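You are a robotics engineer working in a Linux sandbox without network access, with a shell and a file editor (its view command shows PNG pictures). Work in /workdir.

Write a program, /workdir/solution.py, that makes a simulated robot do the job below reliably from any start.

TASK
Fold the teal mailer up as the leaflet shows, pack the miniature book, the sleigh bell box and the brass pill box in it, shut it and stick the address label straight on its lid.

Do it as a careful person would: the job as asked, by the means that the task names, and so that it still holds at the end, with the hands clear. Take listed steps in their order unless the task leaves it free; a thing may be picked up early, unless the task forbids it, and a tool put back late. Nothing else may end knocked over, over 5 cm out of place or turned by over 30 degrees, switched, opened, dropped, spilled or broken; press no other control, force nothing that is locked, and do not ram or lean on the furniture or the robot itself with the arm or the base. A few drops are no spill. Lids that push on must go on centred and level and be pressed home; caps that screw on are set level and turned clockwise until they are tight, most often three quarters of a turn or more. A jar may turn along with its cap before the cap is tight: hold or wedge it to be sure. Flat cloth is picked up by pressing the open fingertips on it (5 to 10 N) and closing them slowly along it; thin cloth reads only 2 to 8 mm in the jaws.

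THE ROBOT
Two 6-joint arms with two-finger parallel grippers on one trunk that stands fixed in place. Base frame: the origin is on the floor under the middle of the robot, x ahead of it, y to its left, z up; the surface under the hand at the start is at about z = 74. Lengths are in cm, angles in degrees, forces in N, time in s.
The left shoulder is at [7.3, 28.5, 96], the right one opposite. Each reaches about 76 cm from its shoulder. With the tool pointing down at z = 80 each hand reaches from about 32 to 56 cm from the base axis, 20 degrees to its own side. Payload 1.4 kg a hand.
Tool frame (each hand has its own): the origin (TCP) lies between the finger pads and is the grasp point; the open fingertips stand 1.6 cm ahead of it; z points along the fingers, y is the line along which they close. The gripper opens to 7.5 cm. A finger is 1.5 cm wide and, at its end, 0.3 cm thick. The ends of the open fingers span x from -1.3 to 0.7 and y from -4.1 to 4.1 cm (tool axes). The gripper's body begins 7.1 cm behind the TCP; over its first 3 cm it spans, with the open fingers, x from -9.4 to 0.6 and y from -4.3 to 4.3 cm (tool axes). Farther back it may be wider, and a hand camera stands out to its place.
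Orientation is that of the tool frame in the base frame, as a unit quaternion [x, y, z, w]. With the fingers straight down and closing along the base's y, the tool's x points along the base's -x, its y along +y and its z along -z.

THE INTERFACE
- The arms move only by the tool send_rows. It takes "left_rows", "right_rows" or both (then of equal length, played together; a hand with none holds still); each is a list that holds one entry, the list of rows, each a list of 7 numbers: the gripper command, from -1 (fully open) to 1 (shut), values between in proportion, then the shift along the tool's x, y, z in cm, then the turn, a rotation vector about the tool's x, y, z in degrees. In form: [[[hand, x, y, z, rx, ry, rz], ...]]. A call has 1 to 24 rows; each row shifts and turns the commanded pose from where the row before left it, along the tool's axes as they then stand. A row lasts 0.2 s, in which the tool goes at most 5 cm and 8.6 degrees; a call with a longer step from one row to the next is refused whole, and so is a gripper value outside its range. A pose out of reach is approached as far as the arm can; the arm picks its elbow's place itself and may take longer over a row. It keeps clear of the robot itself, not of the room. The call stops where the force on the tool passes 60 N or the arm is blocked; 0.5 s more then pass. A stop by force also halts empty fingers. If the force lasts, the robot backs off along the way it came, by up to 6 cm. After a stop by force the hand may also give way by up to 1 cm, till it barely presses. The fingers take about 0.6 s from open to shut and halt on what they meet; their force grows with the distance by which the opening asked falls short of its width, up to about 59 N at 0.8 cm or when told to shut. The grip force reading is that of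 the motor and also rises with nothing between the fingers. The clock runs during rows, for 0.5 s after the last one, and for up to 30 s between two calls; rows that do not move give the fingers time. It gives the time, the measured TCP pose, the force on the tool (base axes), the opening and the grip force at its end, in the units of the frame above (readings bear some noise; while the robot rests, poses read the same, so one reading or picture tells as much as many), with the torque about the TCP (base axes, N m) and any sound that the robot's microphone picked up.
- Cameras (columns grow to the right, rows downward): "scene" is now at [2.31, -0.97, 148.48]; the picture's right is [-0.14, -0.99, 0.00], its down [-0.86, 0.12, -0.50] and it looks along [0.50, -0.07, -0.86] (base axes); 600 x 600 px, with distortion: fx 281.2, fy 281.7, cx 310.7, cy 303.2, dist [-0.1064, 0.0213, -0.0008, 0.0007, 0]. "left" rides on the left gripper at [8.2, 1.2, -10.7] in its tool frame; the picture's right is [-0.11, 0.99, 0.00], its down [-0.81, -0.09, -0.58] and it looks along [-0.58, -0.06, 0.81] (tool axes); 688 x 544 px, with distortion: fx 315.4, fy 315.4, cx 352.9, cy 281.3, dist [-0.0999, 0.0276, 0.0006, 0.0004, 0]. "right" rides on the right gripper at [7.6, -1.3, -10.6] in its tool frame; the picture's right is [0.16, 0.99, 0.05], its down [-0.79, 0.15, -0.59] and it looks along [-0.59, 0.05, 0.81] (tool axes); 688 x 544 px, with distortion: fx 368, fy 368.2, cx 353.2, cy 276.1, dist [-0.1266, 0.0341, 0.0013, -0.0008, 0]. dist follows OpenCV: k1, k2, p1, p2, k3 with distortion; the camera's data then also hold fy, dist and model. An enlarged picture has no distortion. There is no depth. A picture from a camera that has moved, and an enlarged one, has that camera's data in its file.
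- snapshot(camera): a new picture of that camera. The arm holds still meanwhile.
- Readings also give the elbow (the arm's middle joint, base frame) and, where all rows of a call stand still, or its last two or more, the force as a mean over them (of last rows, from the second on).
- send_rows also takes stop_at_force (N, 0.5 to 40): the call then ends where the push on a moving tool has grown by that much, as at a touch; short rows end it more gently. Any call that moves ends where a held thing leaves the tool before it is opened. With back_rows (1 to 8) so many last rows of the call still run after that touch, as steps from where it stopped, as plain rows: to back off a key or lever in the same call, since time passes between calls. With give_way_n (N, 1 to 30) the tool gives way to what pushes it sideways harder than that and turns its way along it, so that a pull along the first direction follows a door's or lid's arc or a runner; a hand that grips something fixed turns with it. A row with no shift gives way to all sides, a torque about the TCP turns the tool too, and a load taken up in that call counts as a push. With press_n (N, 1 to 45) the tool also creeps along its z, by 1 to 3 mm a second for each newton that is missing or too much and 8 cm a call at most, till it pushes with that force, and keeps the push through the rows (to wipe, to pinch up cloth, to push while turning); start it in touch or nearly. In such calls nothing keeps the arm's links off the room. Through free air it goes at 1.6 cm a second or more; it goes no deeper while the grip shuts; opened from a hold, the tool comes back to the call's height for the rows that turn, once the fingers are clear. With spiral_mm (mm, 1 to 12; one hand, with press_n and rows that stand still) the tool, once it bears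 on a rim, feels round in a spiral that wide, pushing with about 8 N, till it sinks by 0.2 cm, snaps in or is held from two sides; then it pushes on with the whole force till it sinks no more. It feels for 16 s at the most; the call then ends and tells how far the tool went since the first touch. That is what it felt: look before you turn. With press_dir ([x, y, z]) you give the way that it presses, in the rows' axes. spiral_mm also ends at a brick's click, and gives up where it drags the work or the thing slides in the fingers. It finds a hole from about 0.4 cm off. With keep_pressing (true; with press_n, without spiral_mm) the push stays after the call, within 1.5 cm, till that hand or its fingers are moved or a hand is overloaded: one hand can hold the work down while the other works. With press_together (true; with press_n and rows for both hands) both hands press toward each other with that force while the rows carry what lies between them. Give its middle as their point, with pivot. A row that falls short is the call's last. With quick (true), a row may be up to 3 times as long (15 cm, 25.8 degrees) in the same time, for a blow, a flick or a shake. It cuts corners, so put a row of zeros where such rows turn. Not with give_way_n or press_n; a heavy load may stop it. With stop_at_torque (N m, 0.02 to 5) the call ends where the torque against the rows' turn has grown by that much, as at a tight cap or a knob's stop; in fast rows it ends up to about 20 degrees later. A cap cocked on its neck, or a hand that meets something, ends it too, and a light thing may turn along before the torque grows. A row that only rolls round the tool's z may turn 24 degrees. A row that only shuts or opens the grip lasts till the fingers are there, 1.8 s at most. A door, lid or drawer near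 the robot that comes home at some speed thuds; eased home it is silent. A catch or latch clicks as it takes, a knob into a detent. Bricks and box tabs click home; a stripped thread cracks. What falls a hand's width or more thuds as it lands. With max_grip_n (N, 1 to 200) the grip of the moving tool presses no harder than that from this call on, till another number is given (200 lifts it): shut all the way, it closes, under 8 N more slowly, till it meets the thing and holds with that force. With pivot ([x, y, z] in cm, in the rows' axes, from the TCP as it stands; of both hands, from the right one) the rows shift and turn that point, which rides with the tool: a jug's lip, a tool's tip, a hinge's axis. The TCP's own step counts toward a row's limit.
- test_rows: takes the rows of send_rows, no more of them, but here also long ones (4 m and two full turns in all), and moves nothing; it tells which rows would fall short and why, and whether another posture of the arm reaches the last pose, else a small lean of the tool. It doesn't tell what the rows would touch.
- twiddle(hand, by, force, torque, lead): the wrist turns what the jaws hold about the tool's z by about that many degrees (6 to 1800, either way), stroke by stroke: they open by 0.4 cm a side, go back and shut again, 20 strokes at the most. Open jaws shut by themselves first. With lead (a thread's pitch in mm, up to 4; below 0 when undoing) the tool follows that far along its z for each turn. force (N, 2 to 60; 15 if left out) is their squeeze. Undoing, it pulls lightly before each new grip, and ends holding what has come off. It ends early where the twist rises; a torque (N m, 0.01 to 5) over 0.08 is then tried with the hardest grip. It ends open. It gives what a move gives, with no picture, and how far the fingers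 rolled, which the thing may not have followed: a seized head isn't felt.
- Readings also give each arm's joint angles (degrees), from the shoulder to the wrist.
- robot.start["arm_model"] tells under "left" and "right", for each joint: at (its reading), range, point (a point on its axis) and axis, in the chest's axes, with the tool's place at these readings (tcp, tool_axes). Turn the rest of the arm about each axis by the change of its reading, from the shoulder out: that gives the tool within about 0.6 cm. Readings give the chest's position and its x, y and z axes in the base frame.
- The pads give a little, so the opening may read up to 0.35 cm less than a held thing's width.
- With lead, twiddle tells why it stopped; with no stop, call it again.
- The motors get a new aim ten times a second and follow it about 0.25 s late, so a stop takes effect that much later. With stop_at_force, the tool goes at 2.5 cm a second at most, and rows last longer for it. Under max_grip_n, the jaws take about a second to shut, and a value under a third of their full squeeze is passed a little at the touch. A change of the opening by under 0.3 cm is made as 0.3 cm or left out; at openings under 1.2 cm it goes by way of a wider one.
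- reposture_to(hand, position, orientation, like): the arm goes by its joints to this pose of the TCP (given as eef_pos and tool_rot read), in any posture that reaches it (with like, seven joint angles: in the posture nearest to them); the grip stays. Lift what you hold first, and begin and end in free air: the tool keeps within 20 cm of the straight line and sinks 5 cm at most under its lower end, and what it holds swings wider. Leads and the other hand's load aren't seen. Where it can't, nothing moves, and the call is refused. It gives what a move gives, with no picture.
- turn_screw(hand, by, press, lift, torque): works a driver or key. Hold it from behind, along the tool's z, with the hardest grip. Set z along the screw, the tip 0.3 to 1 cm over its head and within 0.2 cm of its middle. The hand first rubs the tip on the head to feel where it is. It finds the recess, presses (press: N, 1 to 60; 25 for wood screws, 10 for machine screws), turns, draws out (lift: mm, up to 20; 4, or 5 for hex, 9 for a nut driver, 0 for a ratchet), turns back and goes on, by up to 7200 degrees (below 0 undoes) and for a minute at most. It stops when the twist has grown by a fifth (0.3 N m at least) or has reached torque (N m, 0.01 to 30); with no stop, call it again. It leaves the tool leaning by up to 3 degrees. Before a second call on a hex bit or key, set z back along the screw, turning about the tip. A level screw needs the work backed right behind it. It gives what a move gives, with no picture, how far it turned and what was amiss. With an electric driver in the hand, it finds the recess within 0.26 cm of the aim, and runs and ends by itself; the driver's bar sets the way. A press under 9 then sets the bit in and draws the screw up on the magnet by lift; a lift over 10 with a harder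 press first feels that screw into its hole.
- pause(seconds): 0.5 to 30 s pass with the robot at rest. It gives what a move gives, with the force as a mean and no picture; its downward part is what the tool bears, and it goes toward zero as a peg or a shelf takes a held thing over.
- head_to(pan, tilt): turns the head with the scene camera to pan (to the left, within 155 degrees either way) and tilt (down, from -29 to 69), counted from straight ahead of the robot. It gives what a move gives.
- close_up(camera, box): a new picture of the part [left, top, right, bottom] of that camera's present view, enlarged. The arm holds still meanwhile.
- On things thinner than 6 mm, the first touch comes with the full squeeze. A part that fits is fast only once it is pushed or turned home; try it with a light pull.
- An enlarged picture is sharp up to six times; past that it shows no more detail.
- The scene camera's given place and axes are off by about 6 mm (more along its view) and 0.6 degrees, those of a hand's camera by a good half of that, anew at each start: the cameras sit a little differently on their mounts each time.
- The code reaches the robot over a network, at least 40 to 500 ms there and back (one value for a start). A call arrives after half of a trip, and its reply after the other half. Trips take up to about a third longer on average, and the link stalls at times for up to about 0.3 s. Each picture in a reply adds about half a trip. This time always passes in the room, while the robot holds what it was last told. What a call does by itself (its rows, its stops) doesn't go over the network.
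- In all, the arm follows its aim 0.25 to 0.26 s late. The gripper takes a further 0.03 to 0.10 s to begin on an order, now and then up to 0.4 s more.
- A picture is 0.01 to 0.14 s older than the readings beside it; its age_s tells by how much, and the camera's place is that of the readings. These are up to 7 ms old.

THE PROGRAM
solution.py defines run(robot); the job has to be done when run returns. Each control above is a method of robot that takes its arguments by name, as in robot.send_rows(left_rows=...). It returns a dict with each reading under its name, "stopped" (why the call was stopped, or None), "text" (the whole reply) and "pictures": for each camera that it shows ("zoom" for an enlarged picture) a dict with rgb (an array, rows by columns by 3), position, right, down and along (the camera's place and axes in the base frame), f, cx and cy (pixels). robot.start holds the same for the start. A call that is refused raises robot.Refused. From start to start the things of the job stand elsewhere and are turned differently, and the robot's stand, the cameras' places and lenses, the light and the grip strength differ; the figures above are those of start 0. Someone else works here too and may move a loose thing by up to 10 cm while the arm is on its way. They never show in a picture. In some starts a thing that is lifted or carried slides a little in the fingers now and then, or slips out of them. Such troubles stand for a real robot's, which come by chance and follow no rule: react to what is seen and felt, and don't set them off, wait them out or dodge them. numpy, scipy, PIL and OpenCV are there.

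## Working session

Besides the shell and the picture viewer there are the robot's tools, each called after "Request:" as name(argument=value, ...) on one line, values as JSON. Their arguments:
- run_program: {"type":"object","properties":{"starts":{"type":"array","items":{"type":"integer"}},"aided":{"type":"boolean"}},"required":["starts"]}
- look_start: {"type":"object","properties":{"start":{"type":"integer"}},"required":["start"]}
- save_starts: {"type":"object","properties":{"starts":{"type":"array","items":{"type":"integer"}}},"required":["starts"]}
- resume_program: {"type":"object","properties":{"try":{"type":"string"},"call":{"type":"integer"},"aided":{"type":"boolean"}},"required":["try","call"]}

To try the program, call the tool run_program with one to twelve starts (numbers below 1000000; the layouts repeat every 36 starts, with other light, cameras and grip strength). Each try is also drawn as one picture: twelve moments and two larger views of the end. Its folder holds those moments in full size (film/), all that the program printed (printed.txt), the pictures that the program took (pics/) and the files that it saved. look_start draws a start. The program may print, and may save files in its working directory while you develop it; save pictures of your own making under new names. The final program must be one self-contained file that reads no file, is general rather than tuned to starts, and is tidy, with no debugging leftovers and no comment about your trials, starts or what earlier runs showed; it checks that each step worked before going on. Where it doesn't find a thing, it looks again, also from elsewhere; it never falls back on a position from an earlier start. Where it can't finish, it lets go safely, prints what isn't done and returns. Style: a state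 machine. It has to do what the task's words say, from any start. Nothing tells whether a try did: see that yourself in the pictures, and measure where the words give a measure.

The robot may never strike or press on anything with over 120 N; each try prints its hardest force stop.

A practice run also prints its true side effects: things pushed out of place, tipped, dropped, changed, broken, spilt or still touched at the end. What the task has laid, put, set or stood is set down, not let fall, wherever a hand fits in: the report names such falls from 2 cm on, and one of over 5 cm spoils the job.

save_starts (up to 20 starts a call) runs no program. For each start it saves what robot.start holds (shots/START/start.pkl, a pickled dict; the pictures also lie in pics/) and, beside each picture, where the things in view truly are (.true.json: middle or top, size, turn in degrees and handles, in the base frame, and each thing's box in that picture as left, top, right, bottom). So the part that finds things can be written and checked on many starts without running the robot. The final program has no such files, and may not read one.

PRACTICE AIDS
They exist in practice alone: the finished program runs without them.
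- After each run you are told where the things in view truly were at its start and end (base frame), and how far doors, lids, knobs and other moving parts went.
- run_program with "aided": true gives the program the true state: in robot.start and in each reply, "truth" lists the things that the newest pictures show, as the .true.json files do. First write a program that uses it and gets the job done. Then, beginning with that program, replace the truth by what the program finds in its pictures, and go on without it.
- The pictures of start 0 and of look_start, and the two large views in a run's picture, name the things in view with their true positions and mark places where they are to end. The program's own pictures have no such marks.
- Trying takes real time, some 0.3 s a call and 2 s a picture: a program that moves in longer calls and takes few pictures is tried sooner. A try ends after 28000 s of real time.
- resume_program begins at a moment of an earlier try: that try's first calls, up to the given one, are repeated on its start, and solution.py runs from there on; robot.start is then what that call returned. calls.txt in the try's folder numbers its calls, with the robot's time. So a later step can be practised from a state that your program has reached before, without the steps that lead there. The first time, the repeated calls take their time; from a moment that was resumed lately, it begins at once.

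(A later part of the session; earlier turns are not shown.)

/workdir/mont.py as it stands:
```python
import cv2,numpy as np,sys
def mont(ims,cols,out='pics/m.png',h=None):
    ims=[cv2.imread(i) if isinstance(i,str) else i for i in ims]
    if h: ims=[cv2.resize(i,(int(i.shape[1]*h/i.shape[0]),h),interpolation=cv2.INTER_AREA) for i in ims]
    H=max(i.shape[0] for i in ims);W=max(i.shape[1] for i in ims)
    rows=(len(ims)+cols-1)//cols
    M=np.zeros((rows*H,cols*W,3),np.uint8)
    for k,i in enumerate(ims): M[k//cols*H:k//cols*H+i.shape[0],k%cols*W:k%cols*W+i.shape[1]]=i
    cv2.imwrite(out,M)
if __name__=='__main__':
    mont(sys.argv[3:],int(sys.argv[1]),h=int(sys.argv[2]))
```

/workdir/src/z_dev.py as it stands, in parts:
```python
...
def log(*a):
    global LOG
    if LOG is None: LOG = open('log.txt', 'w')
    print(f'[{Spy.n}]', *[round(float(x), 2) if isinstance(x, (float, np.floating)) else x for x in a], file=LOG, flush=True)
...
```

Request:
run_program(starts=[15,2,6,30], aided=true)

```text
start 15: the program ran to its end; ended at 1218 s after 516 calls; force stops 0; side effects: mailer front was changed; picture: runs/073_start15/film.png
truly, at the start (base frame, cm): teal mailer middle [42.3, 0.6, 74.4], turned -102.0 degrees; miniature book middle [30.2, -32.8, 75.7], turned 15.0 degrees; teal mailer inside top [42.7, 0.6, 74.5], turned -102.0 degrees; sleigh bell box middle [31.5, -45.4, 75.8], turned -6.0 degrees; brass pill box middle [34.5, -39.5, 75.7], turned -63.0 degrees; address label middle [44.6, 35.9, 81.7], turned -89.0 degrees; order tray middle [32.0, -39.6, 74.9], turned -169.0 degrees; teal mailer right inner wall middle [38.1, -18.8, 74.4], turned to 0.0 degrees (shut 90.0, open 0.0); label feeder middle [48.3, 35.9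, 78.0], turned -89.0 degrees; teal mailer right wall top middle [38.8, -15.5, 74.4], turned to 0.0 degrees (shut 90.0, open 0.0); teal mailer right front ear middle [31.0, -9.3, 74.4], turned to -0.0 degrees (shut 90.0, open 0.0); teal mailer right outer wall middle [39.6, -12.1, 74.4], turned to -0.0 degrees (shut 90.0, open 0.0); teal mailer left inner wall middle [46.5, 20.1, 74.4], turned to 0.0 degrees (shut 90.0, open 0.0); teal mailer right back ear middle [48.5, -13.1, 74.4], turned to 0.0 degrees (shut 90.0, open 0.0); teal mailer left front ear middle [36.2, 14.4, 74.4], turned to -0.0 degrees (shut 90.0, open 0.0); mailing carton left flap middle [62.1, 33.3, 83.6], turned to 7.0 degrees (shut -90.0, open 60.0)
truly, at the end (base frame, cm): teal mailer middle [41.5, -5.8, 74.4], turned -103.0 degrees; address label middle [41.7, -5.5, 80.6], turned -102.0 degrees; order tray middle [31.9, -39.4, 74.9], turned -169.0 degrees; label feeder middle [48.3, 35.9, 78.0], turned -89.0 degrees; mailing carton left flap middle [58.8, 31.4, 83.6], turned to 7.0 degrees (shut -90.0, open 60.0); teal mailer right wall top middle [39.4, -15.0, 80.7], turned to 94.0 degrees (shut 90.0, open 0.0); teal mailer right outer wall middle [39.3, -15.4, 77.6], turned to 89.6 degrees (shut 90.0, open 0.0); teal mailer right front ear middle [36.2, -14.3, 77.4], turned to 89.5 degrees (shut 90.0, open 0.0); teal mailer right inner wall middle [39.5, -14.7, 77.6], turned to 85.4 degrees (shut 90.0, open 0.0); teal mailer right lid wing middle [39.7, -14.0, 78.1], turned to 96.3 degrees (shut 90.0, open 0.0); mailing carton front flap middle [58.9, 20.9, 84.0], turned to -3.9 degrees (shut -90.0, open 60.0)
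truly, parts that move: teal mailer right inner wall turns from 90 (shut) to 0 (open) degrees: 0 at the start, 0 to 110.8 on the way, 85.4 at the end; teal mailer right wall top turns from 90 (shut) to 0 (open) degrees: 0 at the start, 0 to 97.5 on the way, 94 at the end; teal mailer right front ear turns from 90 (shut) to 0 (open) degrees: -0 at the start, -7.6 to 159.4 on the way, 89.5 at the end; teal mailer right outer wall turns from 90 (shut) to 0 (open) degrees: -0 at the start, -1.2 to 90.5 on the way, 89.6 at the end; teal mailer left inner wall turns from 90 (shut) to 0 (open) degrees: 0 at the start, 0 to 110.1 on the way, 85.7 at the end; teal mailer right back ear turns from 90 (shut) to 0 (open) degrees: 0 at the start, -3.1 to 157.4 on the way, 89.5 at the end; teal mailer left front ear turns from 90 (shut) to 0 (open) degrees: -0 at the start, -7.6 to 158.7 on the way, 89.7 at the end; mailing carton left flap turns from -90 (shut) to 60 (open) degrees: 7 at the start, 7 to 7 on the way, 7 at the end

start 2: the program ran to its end; ended at 1266 s after 573 calls; force stops 0; side effects: none; picture: runs/073_start2/film.png
truly, at the start (base frame, cm): teal mailer middle [29.7, -0.2, 73.2], turned -109.0 degrees; miniature book middle [26.6, -33.2, 74.5], turned 117.0 degrees; teal mailer inside top [30.1, -0.3, 73.4], turned -109.0 degrees; sleigh bell box middle [34.2, -44.3, 74.7], turned 20.0 degrees; brass pill box middle [31.0, -38.3, 74.5], turned 173.0 degrees; address label middle [25.1, 30.8, 80.6], turned -85.0 degrees; mailing carton left flap middle [45.9, 33.9, 82.4], turned to 7.0 degrees (shut -90.0, open 60.0); mailing carton back flap middle [52.7, 42.2, 82.9], turned to 4.0 degrees (shut -90.0, open 60.0); order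 tray middle [30.2, -38.5, 73.7], turned -162.0 degrees; label feeder middle [28.8, 31.1, 76.8], turned -85.0 degrees; mailing carton front flap middle [55.7, 29.6, 82.9], turned to 6.0 degrees (shut -90.0, open 60.0); mailing carton middle [54.2, 35.9, 76.2], turned 13.0 degrees; mailing carton right flap middle [62.5, 37.9, 82.4], turned to 5.0 degrees (shut -90.0, open 60.0); teal mailer right inner wall middle [23.3, -19.0, 73.2], turned to 0.0 degrees (shut 90.0, open 0.0); teal mailer right back ear middle [34.3, -14.5, 73.2], turned to 0.0 degrees (shut 90.0, open 0.0); teal mailer right wall top middle [24.4, -15.8, 73.2], turned to 0.0 degrees (shut 90.0, open 0.0)
truly, at the end (base frame, cm): teal mailer middle [42.1, 6.5, 73.2], turned -89.0 degrees; address label middle [25.1, 30.8, 80.6], turned -85.0 degrees; order tray middle [31.1, -39.1, 73.7], turned -161.0 degrees; mailing carton left flap middle [45.9, 33.9, 82.4], turned to 7.0 degrees (shut -90.0, open 60.0); label feeder middle [28.8, 31.1, 76.8], turned -85.0 degrees; mailing carton back flap middle [52.7, 42.2, 82.9], turned to 4.0 degrees (shut -90.0, open 60.0); mailing carton front flap middle [55.7, 29.6, 82.9], turned to 6.0 degrees (shut -90.0, open 60.0); mailing carton middle [54.2, 35.9, 76.2], turned 13.0 degrees; mailing carton right flap middle [62.5, 37.9, 82.4], turned to 5.0 degrees (shut -90.0, open 60.0); teal mailer left wall top middle [42.0, 16.0, 79.5], turned to 92.5 degrees (shut 90.0, open 0.0); teal mailer left front ear middle [38.7, 15.9, 76.3], turned to 89.5 degrees (shut 90.0, open 0.0); teal mailer left outer wall middle [42.0, 16.3, 76.4], turned to 89.6 degrees (shut 90.0, open 0.0); teal mailer left inner wall middle [42.0, 15.6, 76.4], turned to 86.9 degrees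 (shut 90.0, open 0.0); teal mailer left lid wing middle [42.1, 14.9, 77.0], turned to 96.0 degrees (shut 90.0, open 0.0)
truly, parts that move: mailing carton left flap turns from -90 (shut) to 60 (open) degrees: 7 at the start, 7 to 7 on the way, 7 at the end; mailing carton back flap turns from -90 (shut) to 60 (open) degrees: 4 at the start, 4 to 4 on the way, 4 at the end; mailing carton front flap turns from -90 (shut) to 60 (open) degrees: 6 at the start, 6 to 6 on the way, 6 at the end; mailing carton right flap turns from -90 (shut) to 60 (open) degrees: 5 at the start, 5 to 5 on the way, 5 at the end; teal mailer right inner wall turns from 90 (shut) to 0 (open) degrees: 0 at the start, 0 to 109.4 on the way, 88.3 at the end; teal mailer right back ear turns from 90 (shut) to 0 (open) degrees: 0 at the start, -2.9 to 156.5 on the way, 89.5 at the end; teal mailer right wall top turns from 90 (shut) to 0 (open) degrees: 0 at the start, 0 to 98.2 on the way, 91.1 at the end; teal mailer left inner wall turns from 90 (shut) to 0 (open) degrees: 0 at the start, 0 to 110.6 on the way, 86.9 at the end
Trouble trying to raise the front wall: a panel does not come up from the table
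Trouble trying to peel the label: a move was cut short (out of reach)
Trouble trying to peel the label: a move was cut short (out of reach)
Trouble trying to peel the label: a move was cut short (out of reach)
Trouble trying to peel the label: a move was cut short (out of reach)
Not done: peel the label

start 6: the program ran to its end; ended at 857 s after 437 calls; force stops 0; side effects: none; picture: runs/073_start6/film.png
truly, at the start (base frame, cm): teal mailer middle [43.9, 19.7, 73.3], turned 171.0 degrees; miniature book middle [31.1, -23.9, 74.6], turned 177.0 degrees; teal mailer inside top [43.8, 19.3, 73.4], turned 171.0 degrees; sleigh bell box middle [46.6, -26.5, 74.8], turned 81.0 degrees; brass pill box middle [38.7, -23.4, 74.7], turned -108.0 degrees; address label middle [37.2, 44.4, 80.6], turned -67.0 degrees; teal mailer right back ear middle [30.5, 12.8, 73.3], turned to 0.0 degrees (shut 90.0, open 0.0); teal mailer right outer wall middle [31.1, 21.8, 73.3], turned to -0.0 degrees (shut 90.0, open 0.0); teal mailer right wall top middle [27.6, 22.4, 73.3], turned to -0.0 degrees (shut 90.0, open 0.0); teal mailer right inner wall middle [24.3, 22.9, 73.3], turned to 0.0 degrees (shut 90.0, open 0.0); teal mailer right lid wing middle [30.1, 3.7, 73.3], turned to 0.0 degrees (shut 90.0, open 0.0); teal mailer back wall middle [42.4, 10.7, 73.3], turned to -0.0 degrees (shut 90.0, open 0.0); teal mailer right front ear middle [33.4, 30.4, 73.3], turned to -0.0 degrees (shut 90.0, open 0.0); order tray middle [38.2, -26.2, 73.8], turned -101.0 degrees; teal mailer lid middle [41.0, 2.0, 73.3], turned to -0.0 degrees (shut 90.0, open 0.0); teal mailer front wall middle [45.4, 28.6, 73.3], turned to 0.0 degrees (shut 90.0, open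 0.0)
truly, at the end (base frame, cm): teal mailer middle [43.8, 19.5, 73.3], turned 171.0 degrees; miniature book middle [31.1, -23.9, 74.6], turned 177.0 degrees; teal mailer inside top [43.8, 19.1, 73.5], turned 171.0 degrees; sleigh bell box middle [46.6, -26.5, 74.8], turned 81.0 degrees; brass pill box middle [38.7, -23.4, 74.7], turned -108.0 degrees; address label middle [37.2, 44.4, 80.6], turned -67.0 degrees; label feeder middle [40.6, 45.9, 76.9], turned -67.0 degrees; teal mailer right front ear middle [33.3, 30.3, 73.3], turned to 0.0 degrees (shut 90.0, open 0.0); order tray middle [38.2, -26.2, 73.8], turned -101.0 degrees; teal mailer right inner wall middle [24.2, 22.7, 73.3], turned to -0.0 degrees (shut 90.0, open 0.0); teal mailer right wall top middle [27.6, 22.2, 73.3], turned to -0.0 degrees (shut 90.0, open 0.0); mailing carton right flap middle [61.1, 49.6, 82.5], turned to 5.0 degrees (shut -90.0, open 60.0); teal mailer front wall middle [45.3, 28.4, 73.3], turned to 0.0 degrees (shut 90.0, open 0.0); teal mailer right outer wall middle [31.0, 21.6, 73.3], turned to 0.0 degrees (shut 90.0, open 0.0); mailing carton back flap middle [62.7, 39.1, 82.9], turned to 4.0 degrees (shut -90.0, open 60.0)
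truly, parts that move: teal mailer right back ear turns from 90 (shut) to 0 (open) degrees: 0 at the start, 0 to 0 on the way, 0 at the end; teal mailer right outer wall turns from 90 (shut) to 0 (open) degrees: -0 at the start, -0 to -0 on the way, 0 at the end; teal mailer right wall top turns from 90 (shut) to 0 (open) degrees: -0 at the start, -0 to -0 on the way, -0 at the end; teal mailer right inner wall turns from 90 (shut) to 0 (open) degrees: 0 at the start, 0 to 0 on the way, -0 at the end; teal mailer right lid wing turns from 90 (shut) to 0 (open) degrees: 0 at the start, 0 to 0 on the way, 0 at the end; teal mailer back wall turns from 90 (shut) to 0 (open) degrees: -0 at the start, -0 to -0 on the way, -0 at the end; teal mailer right front ear turns from 90 (shut) to 0 (open) degrees: -0 at the start, -0 to -0 on the way, 0 at the end; teal mailer lid turns from 90 (shut) to 0 (open) degrees: -0 at the start, -0 to -0 on the way, 0 at the end
Not done: lay the blank ready

start 30: the program ran to its end; ended at 399 s after 224 calls; force stops 0; side effects: none; picture: runs/073_start30/film.png
truly, at the start (base frame, cm): teal mailer middle [46.1, 16.1, 74.9], turned -76.0 degrees; miniature book middle [51.2, -30.6, 76.2], turned -57.0 degrees; teal mailer inside top [46.4, 16.2, 75.1], turned -76.0 degrees; sleigh bell box middle [42.7, -18.9, 76.4], turned -75.0 degrees; brass pill box middle [46.9, -25.6, 76.2], turned 125.0 degrees; address label middle [32.1, 45.2, 82.3], turned -84.0 degrees; label feeder middle [35.8, 45.5, 78.5], turned -84.0 degrees; teal mailer right front ear middle [40.4, 2.1, 74.9], turned to -0.0 degrees (shut 90.0, open 0.0); order tray middle [46.4, -25.3, 75.4], turned 30.0 degrees; teal mailer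 left inner wall middle [41.2, 35.4, 74.9], turned to 0.0 degrees (shut 90.0, open 0.0); teal mailer right inner wall middle [50.9, -3.3, 74.9], turned to 0.0 degrees (shut 90.0, open 0.0); teal mailer left wall top middle [42.0, 32.0, 74.9], turned to 0.0 degrees (shut 90.0, open 0.0); teal mailer right wall top middle [50.1, 0.1, 74.9], turned to 0.0 degrees (shut 90.0, open 0.0); teal mailer left front ear middle [34.5, 25.6, 74.9], turned to -0.0 degrees (shut 90.0, open 0.0); teal mailer right outer wall middle [49.2, 3.5, 74.9], turned to -0.0 degrees (shut 90.0, open 0.0); teal mailer left outer wall middle [42.9, 28.7, 74.9], turned to -0.0 degrees (shut 90.0, open 0.0)
truly, at the end (base frame, cm): teal mailer middle [29.5, 14.0, 74.9], turned -82.0 degrees; miniature book middle [51.2, -32.1, 76.2], turned -55.0 degrees; teal mailer inside top [29.9, 14.0, 75.1], turned -82.0 degrees; sleigh bell box middle [42.4, -20.7, 76.4], turned -74.0 degrees; brass pill box middle [46.8, -27.2, 76.2], turned 126.0 degrees; address label middle [32.1, 45.2, 82.3], turned -84.0 degrees; label feeder middle [35.8, 45.5, 78.5], turned -84.0 degrees; teal mailer left inner wall middle [26.7, 33.7, 74.9], turned to 0.1 degrees (shut 90.0, open 0.0); teal mailer left wall top middle [27.2, 30.3, 74.9], turned to 0.1 degrees (shut 90.0, open 0.0); teal mailer left outer wall middle [27.7, 26.8, 74.9], turned to 0.0 degrees (shut 90.0, open 0.0); teal mailer left back ear middle [36.6, 27.2, 74.9], turned to 0.1 degrees (shut 90.0, open 0.0); mailing carton front flap middle [59.1, 50.0, 84.5], turned to 6.0 degrees (shut -90.0, open 60.0); teal mailer left front ear middle [19.0, 24.7, 74.9], turned to 0.1 degrees (shut 90.0, open 0.0); order tray middle [46.3, -27.1, 75.4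], turned 31.0 degrees; teal mailer left lid wing middle [45.8, 27.5, 74.9], turned to 0.0 degrees (shut 90.0, open 0.0); mailing carton right flap middle [63.6, 40.3, 84.1], turned to 5.0 degrees (shut -90.0, open 60.0)
truly, parts that move: teal mailer right front ear turns from 90 (shut) to 0 (open) degrees: -0 at the start, -0 to 0.1 on the way, 0.1 at the end; teal mailer left inner wall turns from 90 (shut) to 0 (open) degrees: 0 at the start, 0 to 0.1 on the way, 0.1 at the end; teal mailer right inner wall turns from 90 (shut) to 0 (open) degrees: 0 at the start, 0 to 0 on the way, -0 at the end; teal mailer left wall top turns from 90 (shut) to 0 (open) degrees: 0 at the start, 0 to 0.1 on the way, 0.1 at the end; teal mailer right wall top turns from 90 (shut) to 0 (open) degrees: 0 at the start, 0 to 0 on the way, -0 at the end; teal mailer left front ear turns from 90 (shut) to 0 (open) degrees: -0 at the start, -0 to 0.1 on the way, 0.1 at the end; teal mailer right outer wall turns from 90 (shut) to 0 (open) degrees: -0 at the start, -0 to 0.2 on the way, 0 at the end; teal mailer left outer wall turns from 90 (shut) to 0 (open) degrees: -0 at the start, -0 to 0.2 on the way, 0 at the end
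Trouble trying to raise the front wall: a panel does not come up from the table
Trouble trying to raise the front wall: a panel does not come up from the table
Trouble trying to raise the front wall: a move was cut short (out of reach)
Trouble trying to raise the front wall: a move was cut short (out of reach)
Not done: raise the front wall
```

```bash
cd /workdir; grep -v ' miss \[' runs/073_start15/log.txt | sed 's/| true.*@/@/' | cut -c1-170 | head -150
```

```text
[0] STATE find the blank 
[1] anchor left [ 28.01  46.97 103.13]
[2] anchored [ 28.    46.95 102.94]
[2] anchor right [ 27.79 -47.03 102.84]
[3] anchored [ 27.97 -47.17 103.22]
[6] blank [41.72  0.81 74.66] -101.8 446 450.0  @42.3,0.6,-102
[7] STATE survey the table 
[8] {'tray': (array([ 31.6, -39.2]), 10), 'carton': (array([68. , 25.9]), 120)} 0.66 [(32.0, -39.6, 74.9, -169.0, 0)]
[8] label [43.8  35.8  82.16] -90.0 0.65 [(44.6, 35.9, 81.7, -89.0, 0)]
[9] STATE calibrate the left arm 
[39] 10 camera [ 0.17  0.28 -0.28] zeros [-0.2  0.6 -0.5  3.  -1.5  0. ]
[41] LOOK [41.7  0.8] -101.8  438/443 @42.3,0.6,-102
[42] STATE calibrate the right arm 
[72] 10 camera [ 0.67  0.36 -0.48] zeros [ 0.2  0.1  1.3 -3.2 -0.8  2. ]
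[74] LOOK [41.7  0.8] -101.8  435/437 @42.3,0.6,-102
[75] STATE lay the blank ready 
[76] LOOK [41.7  0.8] -101.8  436/439 @42.3,0.6,-102
[76] goal [41.62 -0.22] -90.0
[85] LOOK [42.   0.3] -90.6  429/431 @42.6,0.1,-91
[86] STATE raise the front wall 
[87] LOOK [42.   0.3] -90.6 front=-1 428/430 @42.6,0.1,-91
[89] LOOK [42.   0.3] -90.6  340/347 @42.6,0.1,-91
[93] down | [  2.5 -11.7   0.1] [-0.1  0.3 -2. ] 2.99
[94] pushed | [  2.4 -10.2   0.2] [-0.4 10.4 -1.3] 3.08
[97] pry True front=23 @42.6,0.1,-91 | [ 2.5 -9.6  2.7] [ 0.9 10.   1.8] 3.08
[102] over front=138 FEl=-7 FEr=-7 @42.7,0.1,-91 | [ 1.8 -1.3  4.3] [ 0.2  2.6 -4.6] 0.0
[108] LOOK [42.1  0.3] -90.4 front=82 571/599 @42.6,0.1,-91
[109] STATE lift the lid's wing 
[110] LOOK [42.1  0.3] -90.4 back=-0 Wr=-1 580/596 @42.6,0.1,-91
[112] LOOK [42.1  0.3] -90.4  539/555 @42.6,0.1,-91
[116] down | [13.1 18.1  0.2] [ 0.   0.2 -1.5] 2.99
[117] pushed | [12.2 18.1  0.3] [-7.6  1.3 -1.3] 3.06
[120] pry True Wr=40 @42.7,0.1,-91 | [11.  18.1  3.7] [-7.4  0.2 -2.9] 3.04
[126] LOOK [42.1  0.3] -90.4 Wr=17 701/717 @42.6,0.1,-91
[127] STATE raise the back wall 
[129] LOOK [42.1  0.2] -90.4  442/456 @42.6,0.1,-91
[135] pinched front=82 Wr=28 @42.6,0.1,-91 | [11.4 18.6  1.2] [ 0.8 -0.7  0.3] 0.26
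[137] 78 front=82 back=81 lid=3 Wr=13 @42.6,0.1,-91 | [11.8  7.1 12.1] [ 1.1 -4.2 -0.5] 0.27
[142] LOOK [42.1  0.4] -91.1  559/573 @42.7,0.2,-92 tilt1
[147] 139 BEl=-3 Wr=-13 @42.0,0.2,-93 tilt2 | [11.6 -3.7  8.5] [ 1.  -0.9 -2. ] 0.27
[154] LOOK [41.8  0.4] -92.1 front=82 back=80 Wr=2 545/573 back:3/8 @42.3,0.2,-93
[155] STATE square the mailer up 
[156] LOOK [41.8  0.4] -92.1  549/574 @42.3,0.2,-93
[156] goal [41.77  0.2 ] -90.0
[157] STATE fold the right ears in 
[159] LOOK [41.8  0.4] -92.1  354/381 @42.3,0.2,-93
[175] LOOK [41.8  0.4] -92.2 front=78 back=73 FEr=95 BEr=93 547/579 back:0/7 @42.3,0.2,-93
[176] STATE fold the left ears in 
[178] LOOK [41.8  0.4] -92.2  347/366 @42.3,0.2,-93
[187] TEXT ['the left forearm leant on something, up to 7 N']
[194] LOOK [41.9  0.4] -92.2 front=77 back=70 FEl=95 BEl=94 534/575 back:1/10 @42.4,0.2,-93
[195] STATE roll the right side over 
[196] LOOK [41.9  0.4] -92.1 FEl=94 BEl=94 FEr=95 BEr=93 541/575 @42.4,0.2,-93
[197] LOOK [41.9  0.4] -92.1 Or=-1 Tr=2 Ir=1 534/573 @42.4,0.2,-93
[199] LOOK [41.9  0.5] -92.2  362/392 @42.4,0.2,-93
[203] down | [21.9 -0.   0.2] [ 0.2  0.2 -1.3] 3.01
[204] pushed | [21.3  0.   0.2] [-5.3  0.2 -0.6] 3.06
[207] pry True front=78 back=69 Tr=41 Ir=15 @42.4,0.2,-93 | [18.5  0.   5.5] [-5.1 -0.  -2.2] 3.04
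[215] LOOK [41.9  0.4] -92.1 front=77 back=70 Or=38 Tr=22 518/549 back:2/10 @42.4,0.2,-93
[219] pressed Or=39 Tr=18 Ir=4 @42.4,0.2,-92 | [-9.3 -0.1  5.4] [  0.4  -0.3 -14. ] 4.44
[222] LOOK [41.9  0.4] -92.0 front=88 back=85 793/958 @42.4,0.2,-92
[226] rolling Or=83 Ir=14 @42.4,0.2,-93 | [ 8.4 -0.   5.6] [ 1.3 -0.3 -0.4] 7.46
[229] squeezed Ir=77 @42.5,0.3,-92 tilt1 | [8.7 0.2 2.6] [ 1.8  0.9 -0.9] 2.07
[231] squeezed Tr=69 Ir=111 @42.5,0.4,-92 tilt1 | [9.  0.3 2.8] [ 1.3  1.6 -2.3] 1.34
[233] squeezed Tr=70 Ir=110 @42.5,0.4,-92 | [9.3 0.2 2.6] [ 0.7  0.8 -1.3] 0.87
[240] LOOK [41.2 -0.1] -92.0  233/475 @41.7,-0.2,-93
[243] TEXT ['heard: click, click']
[246] LOOK [41.3 -0.1] -92.1 Or=91 Tr=56 Ir=76 422/464 Or:0/2 Ir:0/2 @41.7,-0.3,-93
[246] clicks 2
[247] STATE make room on the left 
[248] LOOK [41.3 -0.1] -92.1  422/481 @41.7,-0.3,-93
[248] goal [41.28 -5.29] -90.0
[255] LOOK [41.  -5.1] -89.6  450/520 @41.5,-5.3,-90
[256] STATE roll the left side over 
[257] LOOK [41.  -5.1] -89.6 Ol=-2 Tl=2 Il=1 446/521 @41.5,-5.3,-90
[259] LOOK [41.  -5.1] -89.6  312/355 @41.5,-5.3,-90
[263] down | [-22.   -0.4   0.1] [-0.   0.2 -0.7] 2.98
[264] pushed | [-21.   -0.4   0.2] [4.8 0.3 0. ] 3.03
[267] pry True Tl=37 Il=15 @41.5,-5.3,-90 | [-18.7  -0.4   5.3] [ 4.9 -0.1 -1.1] 2.99
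[274] rolling Ol=81 Il=12 @41.5,-5.3,-90 | [-8.2  0.1  5.7] [-1.1 -1.6 -0.1] 7.5
[277] squeezed Il=72 @41.5,-5.3,-90 | [-8.6  0.1  2.6] [-2.  -0.3  0. ] 2.12
[279] squeezed Il=77 @41.5,-5.3,-90 | [-8.7  0.1  2.6] [-2.  -0.3  0. ] 1.99
[281] squeezed Tl=71 Il=110 @41.5,-5.3,-90 | [-9.3  0.1  2.6] [-0.6  0.  -1. ] 0.88
[285] TEXT ['heard: click, click']
[288] LOOK [40.6 -4.1] -89.0  363/427 @41.1,-4.3,-89
[294] LOOK [40.7 -4. ] -89.3 Ol=90 Tl=6 Il=108 385/436 Ol:1/4 @41.1,-4.2,-90
[294] clicks 2
[295] STATE make room for packing 
[296] LOOK [40.7 -4. ] -89.3  359/428 @41.1,-4.2,-90
[296] goal [40.7  -3.97] -90.0
[297] STATE pack the pill box 
[298] LOOK [40.7 -4. ] -89.3  358/430 @41.1,-4.2,-90
[300] at pill box [35.14 -6.88]
[302] at book [ 28.42 -11.11]
[304] at sleigh bell box [ 40.35 -10.25]
[307] pill box [ 34.05 -39.73] -90.0 3.04 [(34.5, -39.5, 75.7, -63.0, 0)]
[310] down (180, 28, 0) 2.8 0.04  @41.1,-4.2,-90 | [35.8 -7.5  0.7] [ 1.   0.8 -4.8] 6.58
[316] over  @41.1,-4.2,-90 | [ 0.  -2.2  8. ] [ 0.2 -0.1  1.4] 4.39
[318] set  @41.3,-4.1,-90 | [-0.2 -1.6  0.5] [-0.2  0.9 -2.3] 4.39
[321] LOOK [40.9 -3.9] -89.4  353/432 @41.3,-4.1,-90
[322] at pill box [ 0.08 -2.33]
[323] STATE pack the sleigh bell box 
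[324] LOOK [40.9 -3.9] -89.4  352/429 @41.3,-4.1,-90
[326] at sleigh bell box [ 40.52 -10.36]
[329] sleigh bell box [ 31.03 -45.68] -5.19 5.28 [(31.4, -45.4, 75.8, -6.0, 0)]
[332] down (0, 20, 0) 2.7 0.04  @41.3,-4.1,-90 | [ 41.4 -10.3   0.7] [ 0.6  1.1 -5.6] 6.87
[338] over  @41.3,-4.1,-90 | [-5.6  0.2  9.7] [-0.2  0.3  0.7] 5.0
[340] set  @41.6,-3.9,-90 | [-5.6  1.5  1.1] [ 0.5  0.3 -1.6] 5.0
[343] LOOK [41.1 -3.4] -90.0  344/426 @41.5,-3.6,-90
[344] at sleigh bell box [-4.87  0.52]
[345] STATE pack the book 
[346] LOOK [41.1 -3.4] -90.0  343/425 @41.5,-3.6,-90
[348] at book [ 29.02 -11.17]
[351] book [ 29.73 -32.93] -74.6 5.15 [(30.2, -32.7, 75.7, 15.0, 0)]
[355] down (0, 28, 0) 2.8 -0.04  @41.5,-3.6,-90 | [ 29.6 -11.6   0.7] [ 1.1  1.1 -6.2] 6.77
[361] over  @41.5,-3.6,-90 | [5.5 0.1 9.3] [ 0.1  0.8 -0.2] 5.03
[363] set  @41.5,-3.6,-90 | [4.6 1.2 1.2] [-0.5  1.2 -3.9] 5.03
[366] LOOK [41.  -3.5] -90.0  342/422 @41.5,-3.7,-90
[367] at book [4.8  0.82]
[368] STATE make room for the lid 
[369] LOOK [41.  -3.5] -90.0  341/421 @41.5,-3.7,-90
[369] goal [41.04 -3.46] -90.0
[370] STATE fold the right wing 
[371] LOOK [41.  -3.5] -90.0 lid=-0 Wr=3 343/421 @41.5,-3.7,-90
[373] LOOK [41.  -3.4] -90.0  324/416 @41.5,-3.7,-90
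[383] over lid=-4 Wr=166 @41.3,-3.8,-92 | [ 4.2  4.7 12.7] [-0.1  0.8  0.3] 0.0
[389] LOOK [40.8 -3.7] -91.1 lid=-1 Wr=97 354/442 lid:2/10 @41.3,-3.9,-92
[390] STATE fold the left wing 
[391] LOOK [40.8 -3.7] -91.2 lid=-1 Wl=-1 353/445 lid:2/10 @41.3,-3.9,-92
[393] LOOK [40.8 -3.7] -91.2  350/444 @41.3,-3.9,-92
[403] over lid=-3 Wl=108 Wr=105 @42.9,-5.5,-103 | [-5.3  5.1 12.3] [ 0.8 -0.3  0.9] 0.0
[409] LOOK [41.8 -5.7] -98.5 lid=-1 Wl=63 323/415 lid:2/16 @42.3,-5.9,-99
[410] STATE fold the left wing 1
[411] LOOK [41.8 -5.7] -98.5 lid=-1 Wl=63 321/413 lid:2/16 @42.3,-5.9,-99
[413] LOOK [41.8 -5.7] -98.5  321/415 @42.3,-5.9,-99
[419] over lid=-5 Wl=162 Wr=96 @42.3,-5.9,-99 | [-4.6  5.  12.7] [0.3 0.5 0.7] 0.0
[425] LOOK [41.9 -5.5] -98.5 lid=-0 Wl=95 327/432 lid:4/22 @42.4,-5.7,-99
[426] STATE fold the tuck flap 
[427] LOOK [41.9 -5.5] -98.6 lid=-0 tuck=3 327/434 lid:5/22 @42.4,-5.7,-99
[429] LOOK [41.9 -5.5] -98.6  320/433 @42.4,-5.7,-99
[436] bent lid=-7 tuck=90 Wl=94 Wr=96 @42.5,-5.7,-99 | [ 2.6  6.  18.3] [-0.1  1.9 -0.2] 0.24
[440] LOOK [42.  -5.5] -98.1 lid=3 tuck=48 405/514 @42.5,-5.7,-98
[441] STATE lower the lid 
[445] lowered lid=66 tuck=50 Wl=94 @42.5,-5.7,-99 | [-6.2 -2.2 10.3] [ 0.5 -0.9 -1.2] 0.05
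[448] LOOK [42.  -5.6] -98.1 lid=33 tuck=49 288/399 lid:0/3 @42.5,-5.7,-98
[449] STATE shut the lid 
[454] tucked lid=57 tuck=103 Wl=94 Wr=96 @42.5,-5.8,-98 | [-4.6 -3.3 10.8] [-0.9  4.9 -2.2] 3.89
[456] entered lid=68 tuck=109 Wl=94 @42.5,-5.8,-98 | [-4.7 -3.9  8.7] [-1.6  5.  -2.7] 3.91
[459] shut lid=92 tuck=88 Wl=94 @42.5,-5.8,-98 | [-4.8 -6.1  5.8] [ -0.8   0.7 -10. ] 5.12
[466] teal above 0.0 lid=92 tuck=88 Wr=96 @42.5,-5.9,-98
```

View /workdir/runs/073_start15/film.png

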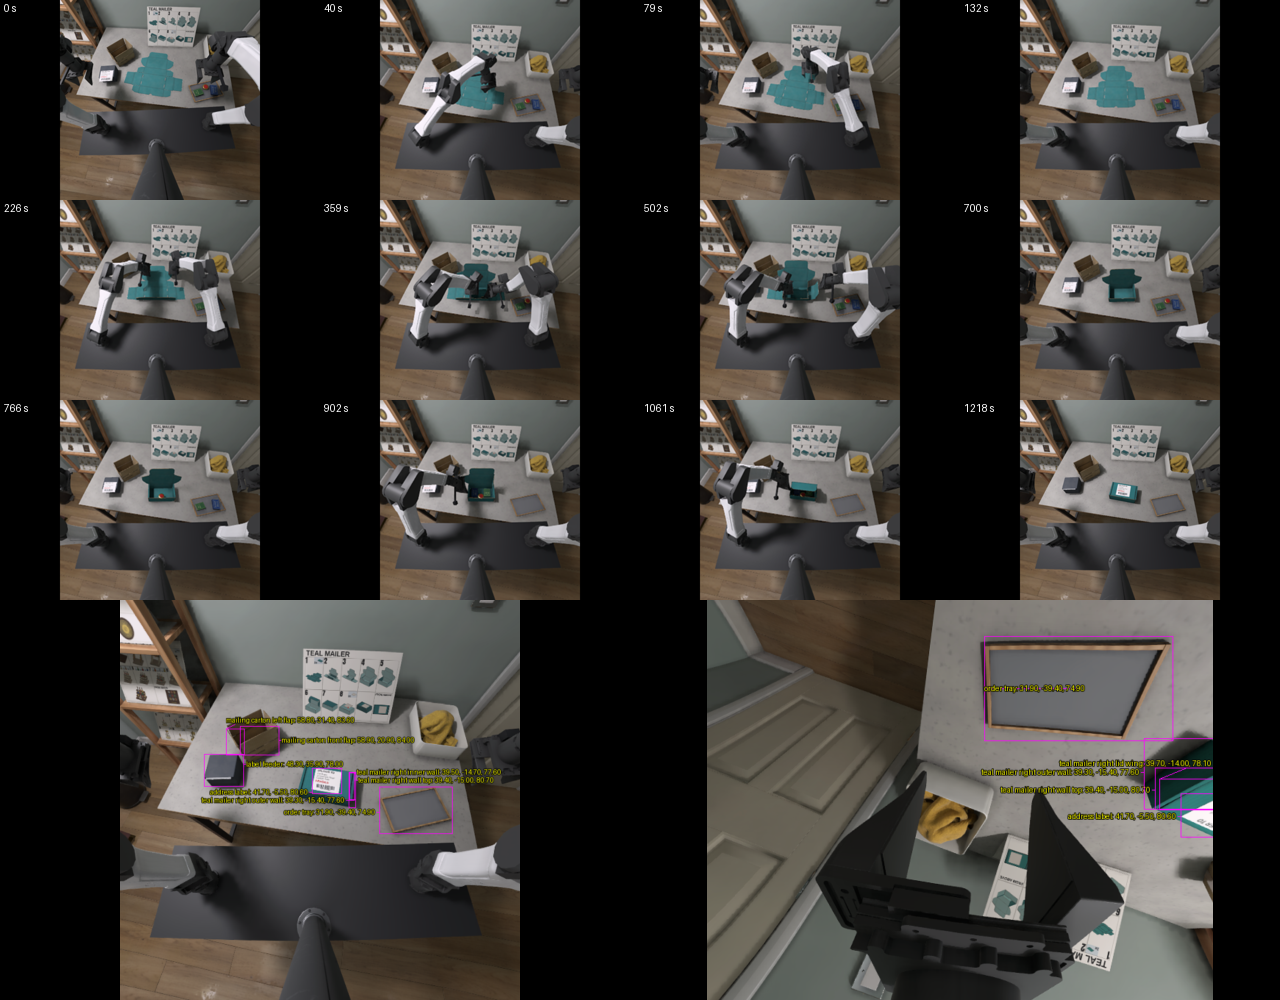

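```bash
cd /workdir && cat > lx <<'E'
#!/bin/bash
# lx run_start [from [to [width]]] : compact log by call numbers
cd /workdir; awk -v a=${2:-0} -v b=${3:-9999} '{n=substr($1,2)+0} n>=a && n<=b' runs/$1/log.txt | grep -v ' miss \[' | grep -vE 'LOOK \[[^]]*\] [-0-9.]+  [0-9]|anchor' | sed -E 's/\| true.*@/@/; s/ +/ /g; s/\[ /[/g' | cut -c1-${4:-150}
E
chmod +x lx; ./lx 073_start15 466; echo; ./lx 073_start2 0 175;  echo; grep -E "STATE.*[1-4]$|TROUBLE|TEXT" runs/073_start2/log.txt | cut -c1-400; ./lx 073_start2 505 540
```

```text
[466] teal above 0.0 lid=92 tuck=88 Wr=96 @42.5,-5.9,-98
[469] STATE turn the box to the label 
[471] label [43.8 35.8 82.16] -90.0 0.64 [(44.6, 35.9, 81.7, -89.0, 0)]
[471] pinch (0, 1, 50, 0) 2.5
[472] STATE peel the label 
[473] label [43.8 35.8 82.16] -90.0 0.64 [(44.6, 35.9, 81.7, -89.0, 0)]
[476] label [43.8 36.2 82.16] -89.5 0.45
[476] pinch (0, 1, 50, 0) 2.5
[479] nip -1.96 0.32 0.02
[480] peel 6 [3.41 -1.89 0.57] 0.02 [0.01 -0.42 1.15]
[481] peel 12 [3.33 -1.85 0.79] 0.02 [0.33 -0.24 2.24]
[482] peel 18 [3.14 -1.83 0.96] 0.02 [0.14 0.95 3.33]
[483] peel 24 [2.09 0.37 3.28] 0.02 [-4.34 0.14 3.29]
[484] peel 30 [1.46 0.71 3.87] 0.02 [-3.37 0.35 2.27]
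[486] peeled 164.0 95.0 [(41.5, 36.1, 88.6, -84.0, 59)] [(48.3, 35.9, 78.0, -89.0, 0)]
[487] STATE lay the label on the lid 
[492] laid lid=91 Wl=94 Wr=96 | [3.5 -1.8 6.9] [0.2 -0.4 0.4] 0.02
[492] [(42.8, -5.7, 81.7, -97.0, 2)]
[497] on lid [-0.3 -0.01 6.61] 1.0 0.71 [(41.7, -5.6, 80.9, -102.0, 0)]
[498] STATE press the label down straight 
[500] on lid [-0.3 -0.01 6.61] 1.0 0.71 [(41.7, -5.6, 80.9, -102.0, 0)]
[510] on lid [-0.3 -0.1 6.61] 0.0 0.71 [(41.7, -5.5, 80.6, -102.0, 2)]
[513] teal above 0.0 lid=92 tuck=88 Wl=94 Wr=96 @41.5,-5.8,-103
[516] END cpu 29.73

[0] STATE find the blank 
[6] blank [29.98 -0.88 73.42] -108.73 408 473.0 @29.7,-0.2,-109
[7] STATE survey the table 
[8] {'tray': (array([30.9, -40. ]), 20), 'carton': (array([54.2, 35.7]), 15)} 0.68 [(30.2, -38.5, 73.7, -162.0, 0)]
[8] label [25.18 30. 80.92] -87.0 0.65 [(25.1, 30.8, 80.6, -85.0, 0)]
[9] STATE calibrate the left arm 
[39] 10 camera [0.31 -0.21 0.07] zeros [-0. 0.4 -0.4 -0.6 0.2 0. ]
[42] STATE calibrate the right arm 
[72] 10 camera [0.14 0.21 -0.41] zeros [0.4 -0.1 0. 2.2 1.4 -1.6]
[75] STATE lay the blank ready 
[76] goal [40. -4.5] -90.0
[95] STATE raise the front wall 
[96] LOOK [40.3 -4.3] -91.0 front=-1 433/442 @40.1,-3.6,-91
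[102] down | [2.6 -11.7 0.1] [-0.6 0.6 -2.6] 3.01
[103] pushed | [2.6 -10. 0.2] [-0.8 10.1 -1.6] 3.07
[106] pry False @40.1,-3.6,-91 | [0.9 -3. 5.9] [0.2 0.1 -0. ] 3.01
[110] down | [2.8 -11.6 0.2] [-0.9 0.7 -3.2] 3.01
[111] pushed | [2.9 -9.9 0.4] [-1.3 12.6 -2.8] 3.1
[114] pry False @40.1,-3.6,-91 | [0.6 -2. 7.1] [0.1 0.4 -0.8] 3.01
[118] down | [2.6 -11.4 0.1] [-0.5 0.5 -3. ] 3.01
[119] pushed | [2.6 -10.1 0.2] [-1. 9.2 -2.5] 3.04
[122] pry False @40.1,-3.6,-91 | [0.8 -3.3 5.5] [0.4 0.3 -0.4] 3.01
[124] TROUBLE ['raise_front:1250', 'pry:1147'] a panel does not come up from the table
[129] STATE raise the front wall 1
[130] LOOK [40.1 -4.2] -91.1 front=2 429/432 @39.9,-3.5,-91
[136] down | [2.6 -11.5 0.1] [-0.2 0.2 -1.9] 2.98
[137] pushed | [2.7 -10. 0.3] [-0.8 10.4 -2.5] 3.1
[140] pry False front=3 @39.9,-3.5,-91 | [1. -2.9 6. ] [0.4 0.1 -0.3] 3.01
[144] down | [2.9 -11.4 0.2] [-0.8 0.5 -2.8] 3.01
[145] pushed | [2.9 -9.9 0.3] [-1.2 12.4 -2.1] 3.1
[148] pry True front=33 @39.9,-3.5,-91 | [3. -9. 3.6] [-0.3 12.7 -2.7] 3.1
[153] over front=138 FEl=-6 FEr=-6 @39.9,-3.5,-91 | [2.2 -1.3 4.2] [-0.1 3.9 -6.2] 0.0
[159] LOOK [40.2 -4.3] -91.1 front=82 577/602 @40.0,-3.6,-91
[160] STATE lift the lid's wing 
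[161] LOOK [40.2 -4.3] -91.1 back=-0 Wr=-0 583/603 @40.0,-3.6,-91
[167] down | [13.3 18.3 0.5] [-0.5 1.5 -3.2] 3.01
[168] pushed | [12.2 18.3 0.6] [-7.9 2. -2.6] 3.07
[171] pry True Wr=28 @40.0,-3.6,-91 | [11.6 18.3 3.2] [-7.3 -1.3 -0.6] 3.07

[124] TROUBLE ['raise_front:1250', 'pry:1147'] a panel does not come up from the table
[129] STATE raise the front wall 1
[178] STATE lift the lid's wing 1
[292] TEXT ['the left forearm leant on something, up to 7 N']
[293] TEXT ['the left forearm leant on something, up to 7 N']
[294] TEXT ['the left forearm leant on something, up to 7 N']
[296] TEXT ['the left forearm leant on something, up to 12 N']
[297] TEXT ['the left forearm leant on something, up to 12 N']
[299] TEXT ['the left forearm leant on something, up to 7 N']
[302] TEXT ['heard: click, click']
[346] TEXT ['heard: click, click']
[537] TEXT ["left hand out of reach, approached as far as the arm can: row 12 (row 12: the arm would meet the robot's body; short by 0.1 cm and 3.0 degrees)"]
[537] TROUBLE ['peel_label:1808', 'swing:931', 'follow:466'] a move was cut short (out of reach)
[542] STATE peel the label 1
[547] TEXT ["left hand out of reach, approached as far as the arm can: row 13 (row 13: the arm would meet the robot's body; short by 0.1 cm and 7.0 degrees)"]
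[547] TROUBLE ['peel_label:1808', 'swing:931', 'follow:466'] a move was cut short (out of reach)
[552] STATE peel the label 2
[557] TEXT ["left hand out of reach, approached as far as the arm can: row 13 (row 13: the arm would meet the robot's body; short by 0.2 cm and 7.0 degrees)"]
[557] TROUBLE ['peel_label:1808', 'swing:931', 'follow:466'] a move was cut short (out of reach)
[562] STATE peel the label 3
[567] TEXT ["left hand out of reach, approached as far as the arm can: row 13 (row 13: the arm would meet the robot's body; short by 0.2 cm and 7.0 degrees)"]
[567] TROUBLE ['peel_label:1808', 'swing:931', 'follow:466'] a move was cut short (out of reach)
[505] tucked lid=59 tuck=106 Wl=96 Wr=95 @40.1,-4.6,-90 | [-4. -3.3 10.4] [0.3 3. -0.3] 3.88
[507] entered lid=66 tuck=113 Wl=96 @40.1,-4.6,-90 | [-4.2 -3.5 8.5] [0.1 1. -0.3] 4.19
[510] shut lid=91 tuck=88 Wl=96 @40.1,-4.6,-90 | [-4.1 -5.7 5.7] [-1.7 0. -10.3] 4.84
[517] teal above 0.0 lid=91 tuck=88 Wr=95 @40.1,-4.6,-90
[520] STATE turn the box to the label 
[522] label [25.19 29.8 80.92] -87.0 0.65 [(25.1, 30.8, 80.6, -85.0, 0)]
[522] pinch (1, -1, 62, -30) -1.46
[532] STATE peel the label 
[533] label [25.19 29.8 80.92] -87.0 0.65 [(25.1, 30.8, 80.6, -85.0, 0)]
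[536] label [25.4 30.3 80.92] -84.5 0.49
[536] pinch (0, -1, 62, -30) -1.31
[537] TEXT ["left hand out of reach, approached as far as the arm can: row 12 (row 12: the arm would meet the robot's body; short by 0.1 cm and 3.0 de
[537] TROUBLE ['peel_label:1808', 'swing:931', 'follow:466'] a move was cut short (out of reach)
```

```bash
cd /workdir && grep -v ' miss \[' runs/073_start6/log.txt | sed -n 6,24p | cut -c1-200; echo;  grep -v ' miss \[' runs/073_start30/log.txt | sed -n 6,45p | cut -c1-200; grep TEXT runs/073_start30/log.txt | head -3
```

```text
[6] blank [43.93 19.47 72.97] 170.67 463 476.0  @43.9,19.7,171
[7] STATE survey the table 
[8] {'tray': (array([ 38.4, -26.5]), 80), 'carton': (array([65.7, 44.2]), 45)} 0.69 [(38.2, -26.2, 73.8, -101.0, 0)]
[8] label [37.39 44.18 80.47] -67.0 0.67 [(37.2, 44.4, 80.6, -67.0, 0)]
[9] STATE calibrate the left arm 
[39] 10 camera [-0.38  0.02  0.42] zeros [ 0.2 -0.3 -0.7 -2.8  1.  -0.9]
[41] LOOK [43.9 19.5] 170.6  465/471 | true  @43.9,19.7,171
[42] STATE calibrate the right arm 
[73] 10 camera [ 0.25  0.34 -0.09] zeros [ 0.   0.4  0.   2.9 -0.3  0.4]
[75] LOOK [43.9 19.5] 170.6  461/468 | true  @43.9,19.7,171
[76] STATE lay the blank ready 
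[77] LOOK [43.9 19.5] 170.6  458/466 | true  @43.9,19.7,171
[77] goal [39.  8.] -90.0
[86] LOOK [39.2 16.1] -161.0  25/499 | true  @43.9,19.7,171
[88] LOOK [43.9 19.5] 170.6  460/466 | true  @43.9,19.7,171
[97] LOOK [39.2 16.1] -161.1  27/499 | true  @43.9,19.7,171
[99] LOOK [43.9 19.5] 170.7  462/467 | true  @43.9,19.7,171
[108] LOOK [39.2 16.1] -161.0  27/499 | true  @43.9,19.7,171
[110] LOOK [43.9 19.5] 170.7  460/466 | true  @43.9,19.7,171

[6] blank [45.88 15.7  76.04] -76.3 419 423.0  @46.1,16.1,-76
[7] STATE survey the table 
[8] {'tray': (array([ 50.1, -21.6]), 30), 'carton': (array([65.5, 49.8]), 60)} 0.69 [(46.4, -25.3, 75.4, 30.0, 0)]
[8] label [32.16 44.82 83.54] -84.0 0.69 [(32.1, 45.2, 82.3, -84.0, 0)]
[9] STATE calibrate the left arm 
[39] 10 camera [ 0.23 -0.02  0.08] zeros [-0.3 -0.1  0.3  0.9  0.7 -1.7]
[41] LOOK [45.9 15.7] -76.3  421/423 | true  @46.1,16.1,-76
[42] STATE calibrate the right arm 
[73] 9 camera [-0.15  0.48  0.43] zeros [ 0.2  0.7 -5.1 11.2  0.1 -2.7]
[75] LOOK [45.9 15.7] -76.3  419/423 | true  @46.1,16.1,-76
[76] STATE lay the blank ready 
[77] LOOK [45.9 15.7] -76.3  421/423 | true  @46.1,16.1,-76
[77] goal [41. 10.] -96.0
[86] LOOK [42.1 10.2] -88.4  428/431 | true  @42.2,10.4,-88
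[95] LOOK [42.1 10.1] -89.1  428/431 | true  @42.2,10.4,-89
[104] LOOK [41.9 10. ] -89.8  429/431 | true  @42.1,10.3,-89
[105] STATE raise the front wall 
[106] LOOK [41.9 10. ] -89.8 front=-1 430/432 | true  @42.1,10.3,-89
[108] LOOK [41.9 10. ] -89.8  348/358 | true  @42.1,10.3,-89
[112] down | [  2.7 -11.7  -0.1] [-0.3  0.5 -1.2] 2.99
[113] pushed | [  3.2 -10.7   0.1] [-1.3 11.3 -1.6] 3.1
[116] pry False  @41.7,10.1,-89 | [ 2.4 -3.   5.5] [ 0.3  0.5 -0.9] 2.99
[118] LOOK [41.5  9.9] -89.1  204/216 | true  @41.7,10.1,-89
[120] down | [  2.7 -11.6   0. ] [-0.2  0.1 -0.7] 2.99
[121] pushed | [  3.3 -10.3   0.2] [-1.2 13.  -1.3] 3.1
[124] pry False  @38.8,9.7,-87 | [ 2.5 -2.   6.2] [ 0.3  0.1 -0.6] 2.99
[126] LOOK [41.3  9.5] -87.5  32/216 | true  @38.7,9.7,-87
[128] LOOK [38.6  9.4] -87.6  223/234 | true  @38.7,9.7,-87
[130] down | [  2.7 -11.7  -0.1] [ 0.  -0.  -0.9] 2.99
[131] pushed | [  3.1 -10.5   0.1] [-1.2 10.2 -2. ] 3.1
[134] pry False  @38.9,9.6,-86 | [ 2.  -3.7  4.9] [ 0.2  0.2 -0.6] 2.99
[136] LOOK [38.7  9.4] -86.7  194/212 | true  @38.9,9.6,-86
[136] TROUBLE ['raise_front:1250', 'pry:1147'] a panel does not come up from the table
[141] STATE raise the front wall 1
[142] LOOK [38.6  9.4] -86.8 front=-1 434/440 | true  @38.8,9.6,-86
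[144] LOOK [38.6  9.4] -86.8  343/349 | true  @38.8,9.6,-86
[148] down | [  2.7 -11.7  -0.2] [ 0.   0.1 -0.3] 2.99
[149] pushed | [  3.4 -10.5  -0. ] [-1.3 10.8 -1.2] 3.1
[152] pry False  @37.9,9.3,-86 | [ 2.  -3.4  5.4] [ 0.1  0.5 -0.8] 2.99
[154] LOOK [37.7  9. ] -85.9  214/226 | true  @37.9,9.3,-86
[202] TEXT ["right hand out of reach, approached as far as the arm can: row 1 (row 1: the arm would meet the robot's body; short by 0.6 cm and 0.0 degrees)"]
[206] TEXT ["right hand out of reach, approached as far as the arm can: row 1 (row 1: the arm would meet the robot's body; short by 0.4 cm and 1.0 degrees)"]
[217] TEXT ["right hand out of reach, approached as far as the arm can: row 23 (row 23: the arm would meet the robot's body; short by 3.8 cm and 4.0 degrees)"]
```

```bash
cd /workdir && grep ' miss \[' runs/073_start30/log.txt | tail -10; grep ' miss \[' runs/073_start6/log.txt; ls runs/073_start6 | grep jpg | sed -n 20,34p | tr '\n' ' '; sed -n 78,87p runs/073_start6/calls.txt | cut -c1-200; ls runs/073_start6/film; python3 mont.py 5 250 runs/073_start30/p0[4-7]*_r.jpg
```

```text
[46] right 206 201 miss [-0.41 -1.38  0.41]
[49] right 244 223 miss [-0.06 -0.13 -0.22]
[52] right 233 206 miss [ 2.42  0.12 -0.25]
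[55] right 198 196 miss [-0.34 -0.05  0.03]
[58] right 34 34 miss [ 0.29 -0.14 -0.16]
[61] right 145 139 miss [-0.2   0.36  0.33]
[64] right 180 170 miss [-0.34  0.34 -0.09]
[67] right 189 168 miss [ 0.93  0.35 -0.13]
[70] right 165 136 miss [-0.64  0.16 -0.16]
[73] right 210 197 miss [ 0.67 -0.19 -0.18]
[12] left 219 200 miss [-0.04 -0.61 -0.93]
[15] left 217 199 miss [-0.05  0.21 -0.12]
[18] left 236 222 miss [-0.12  0.05  0.11]
[21] left 135 122 miss [-0.08  0.12 -0.03]
[24] left 168 162 miss [ 0.   -0.27  0.28]
[27] left 159 149 miss [-0.06 -0.35  0.09]
[30] left 147 146 miss [-0.47 -0.23 -0.1 ]
[33] left 204 195 miss [-0.09  0.22 -0.2 ]
[36] left 213 189 miss [-0.28 -0.57 -0.08]
[39] left 268 236 miss [ 0.21 -0.25  0.1 ]
[46] right 207 178 miss [ 0.39 -0.77 -0.49]
[49] right 212 199 miss [0.29 0.25 0.06]
[52] right 219 202 miss [ 0.08 -0.2   0.05]
[55] right 151 129 miss [-0.25  0.14  0.15]
[58] right 107 86 miss [-0.16 -0.08 -0.17]
[61] right 164 132 miss [ 0.14  0.08 -0.07]
[64] right 206 147 miss [-0.21 -0.32 -0.32]
[67] right 268 221 miss [-0.12 -0.   -0.17]
[70] right 193 124 miss [ 0.01 -0.16  0.07]
[73] right 237 183 miss [-0.04 -0.05 -0.14]
p061_r.jpg p064_r.jpg p067_r.jpg p070_r.jpg p073_r.jpg p075_s.jpg p077_s.jpg p086_s.jpg p087_s.jpg p088_s.jpg p097_s.jpg p098_s.jpg p099_s.jpg p108_s.jpg p109_s.jpg 78 103.7 s send_rows
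79 105.2 s send_rows
80 109.7 s send_rows
81 111.0 s send_rows
82 112.3 s send_rows
83 114.0 s send_rows
84 115.3 s send_rows
85 120.6 s send_rows
86 120.7 s close_up
87 121.1 s snapshot
00_0s.png
01_37s.png
02_89s.png
03_168s.png
04_239s.png
05_334s.png
06_404s.png
07_452s.png
08_547s.png
09_690s.png
10_784s.png
11_857s.png
```

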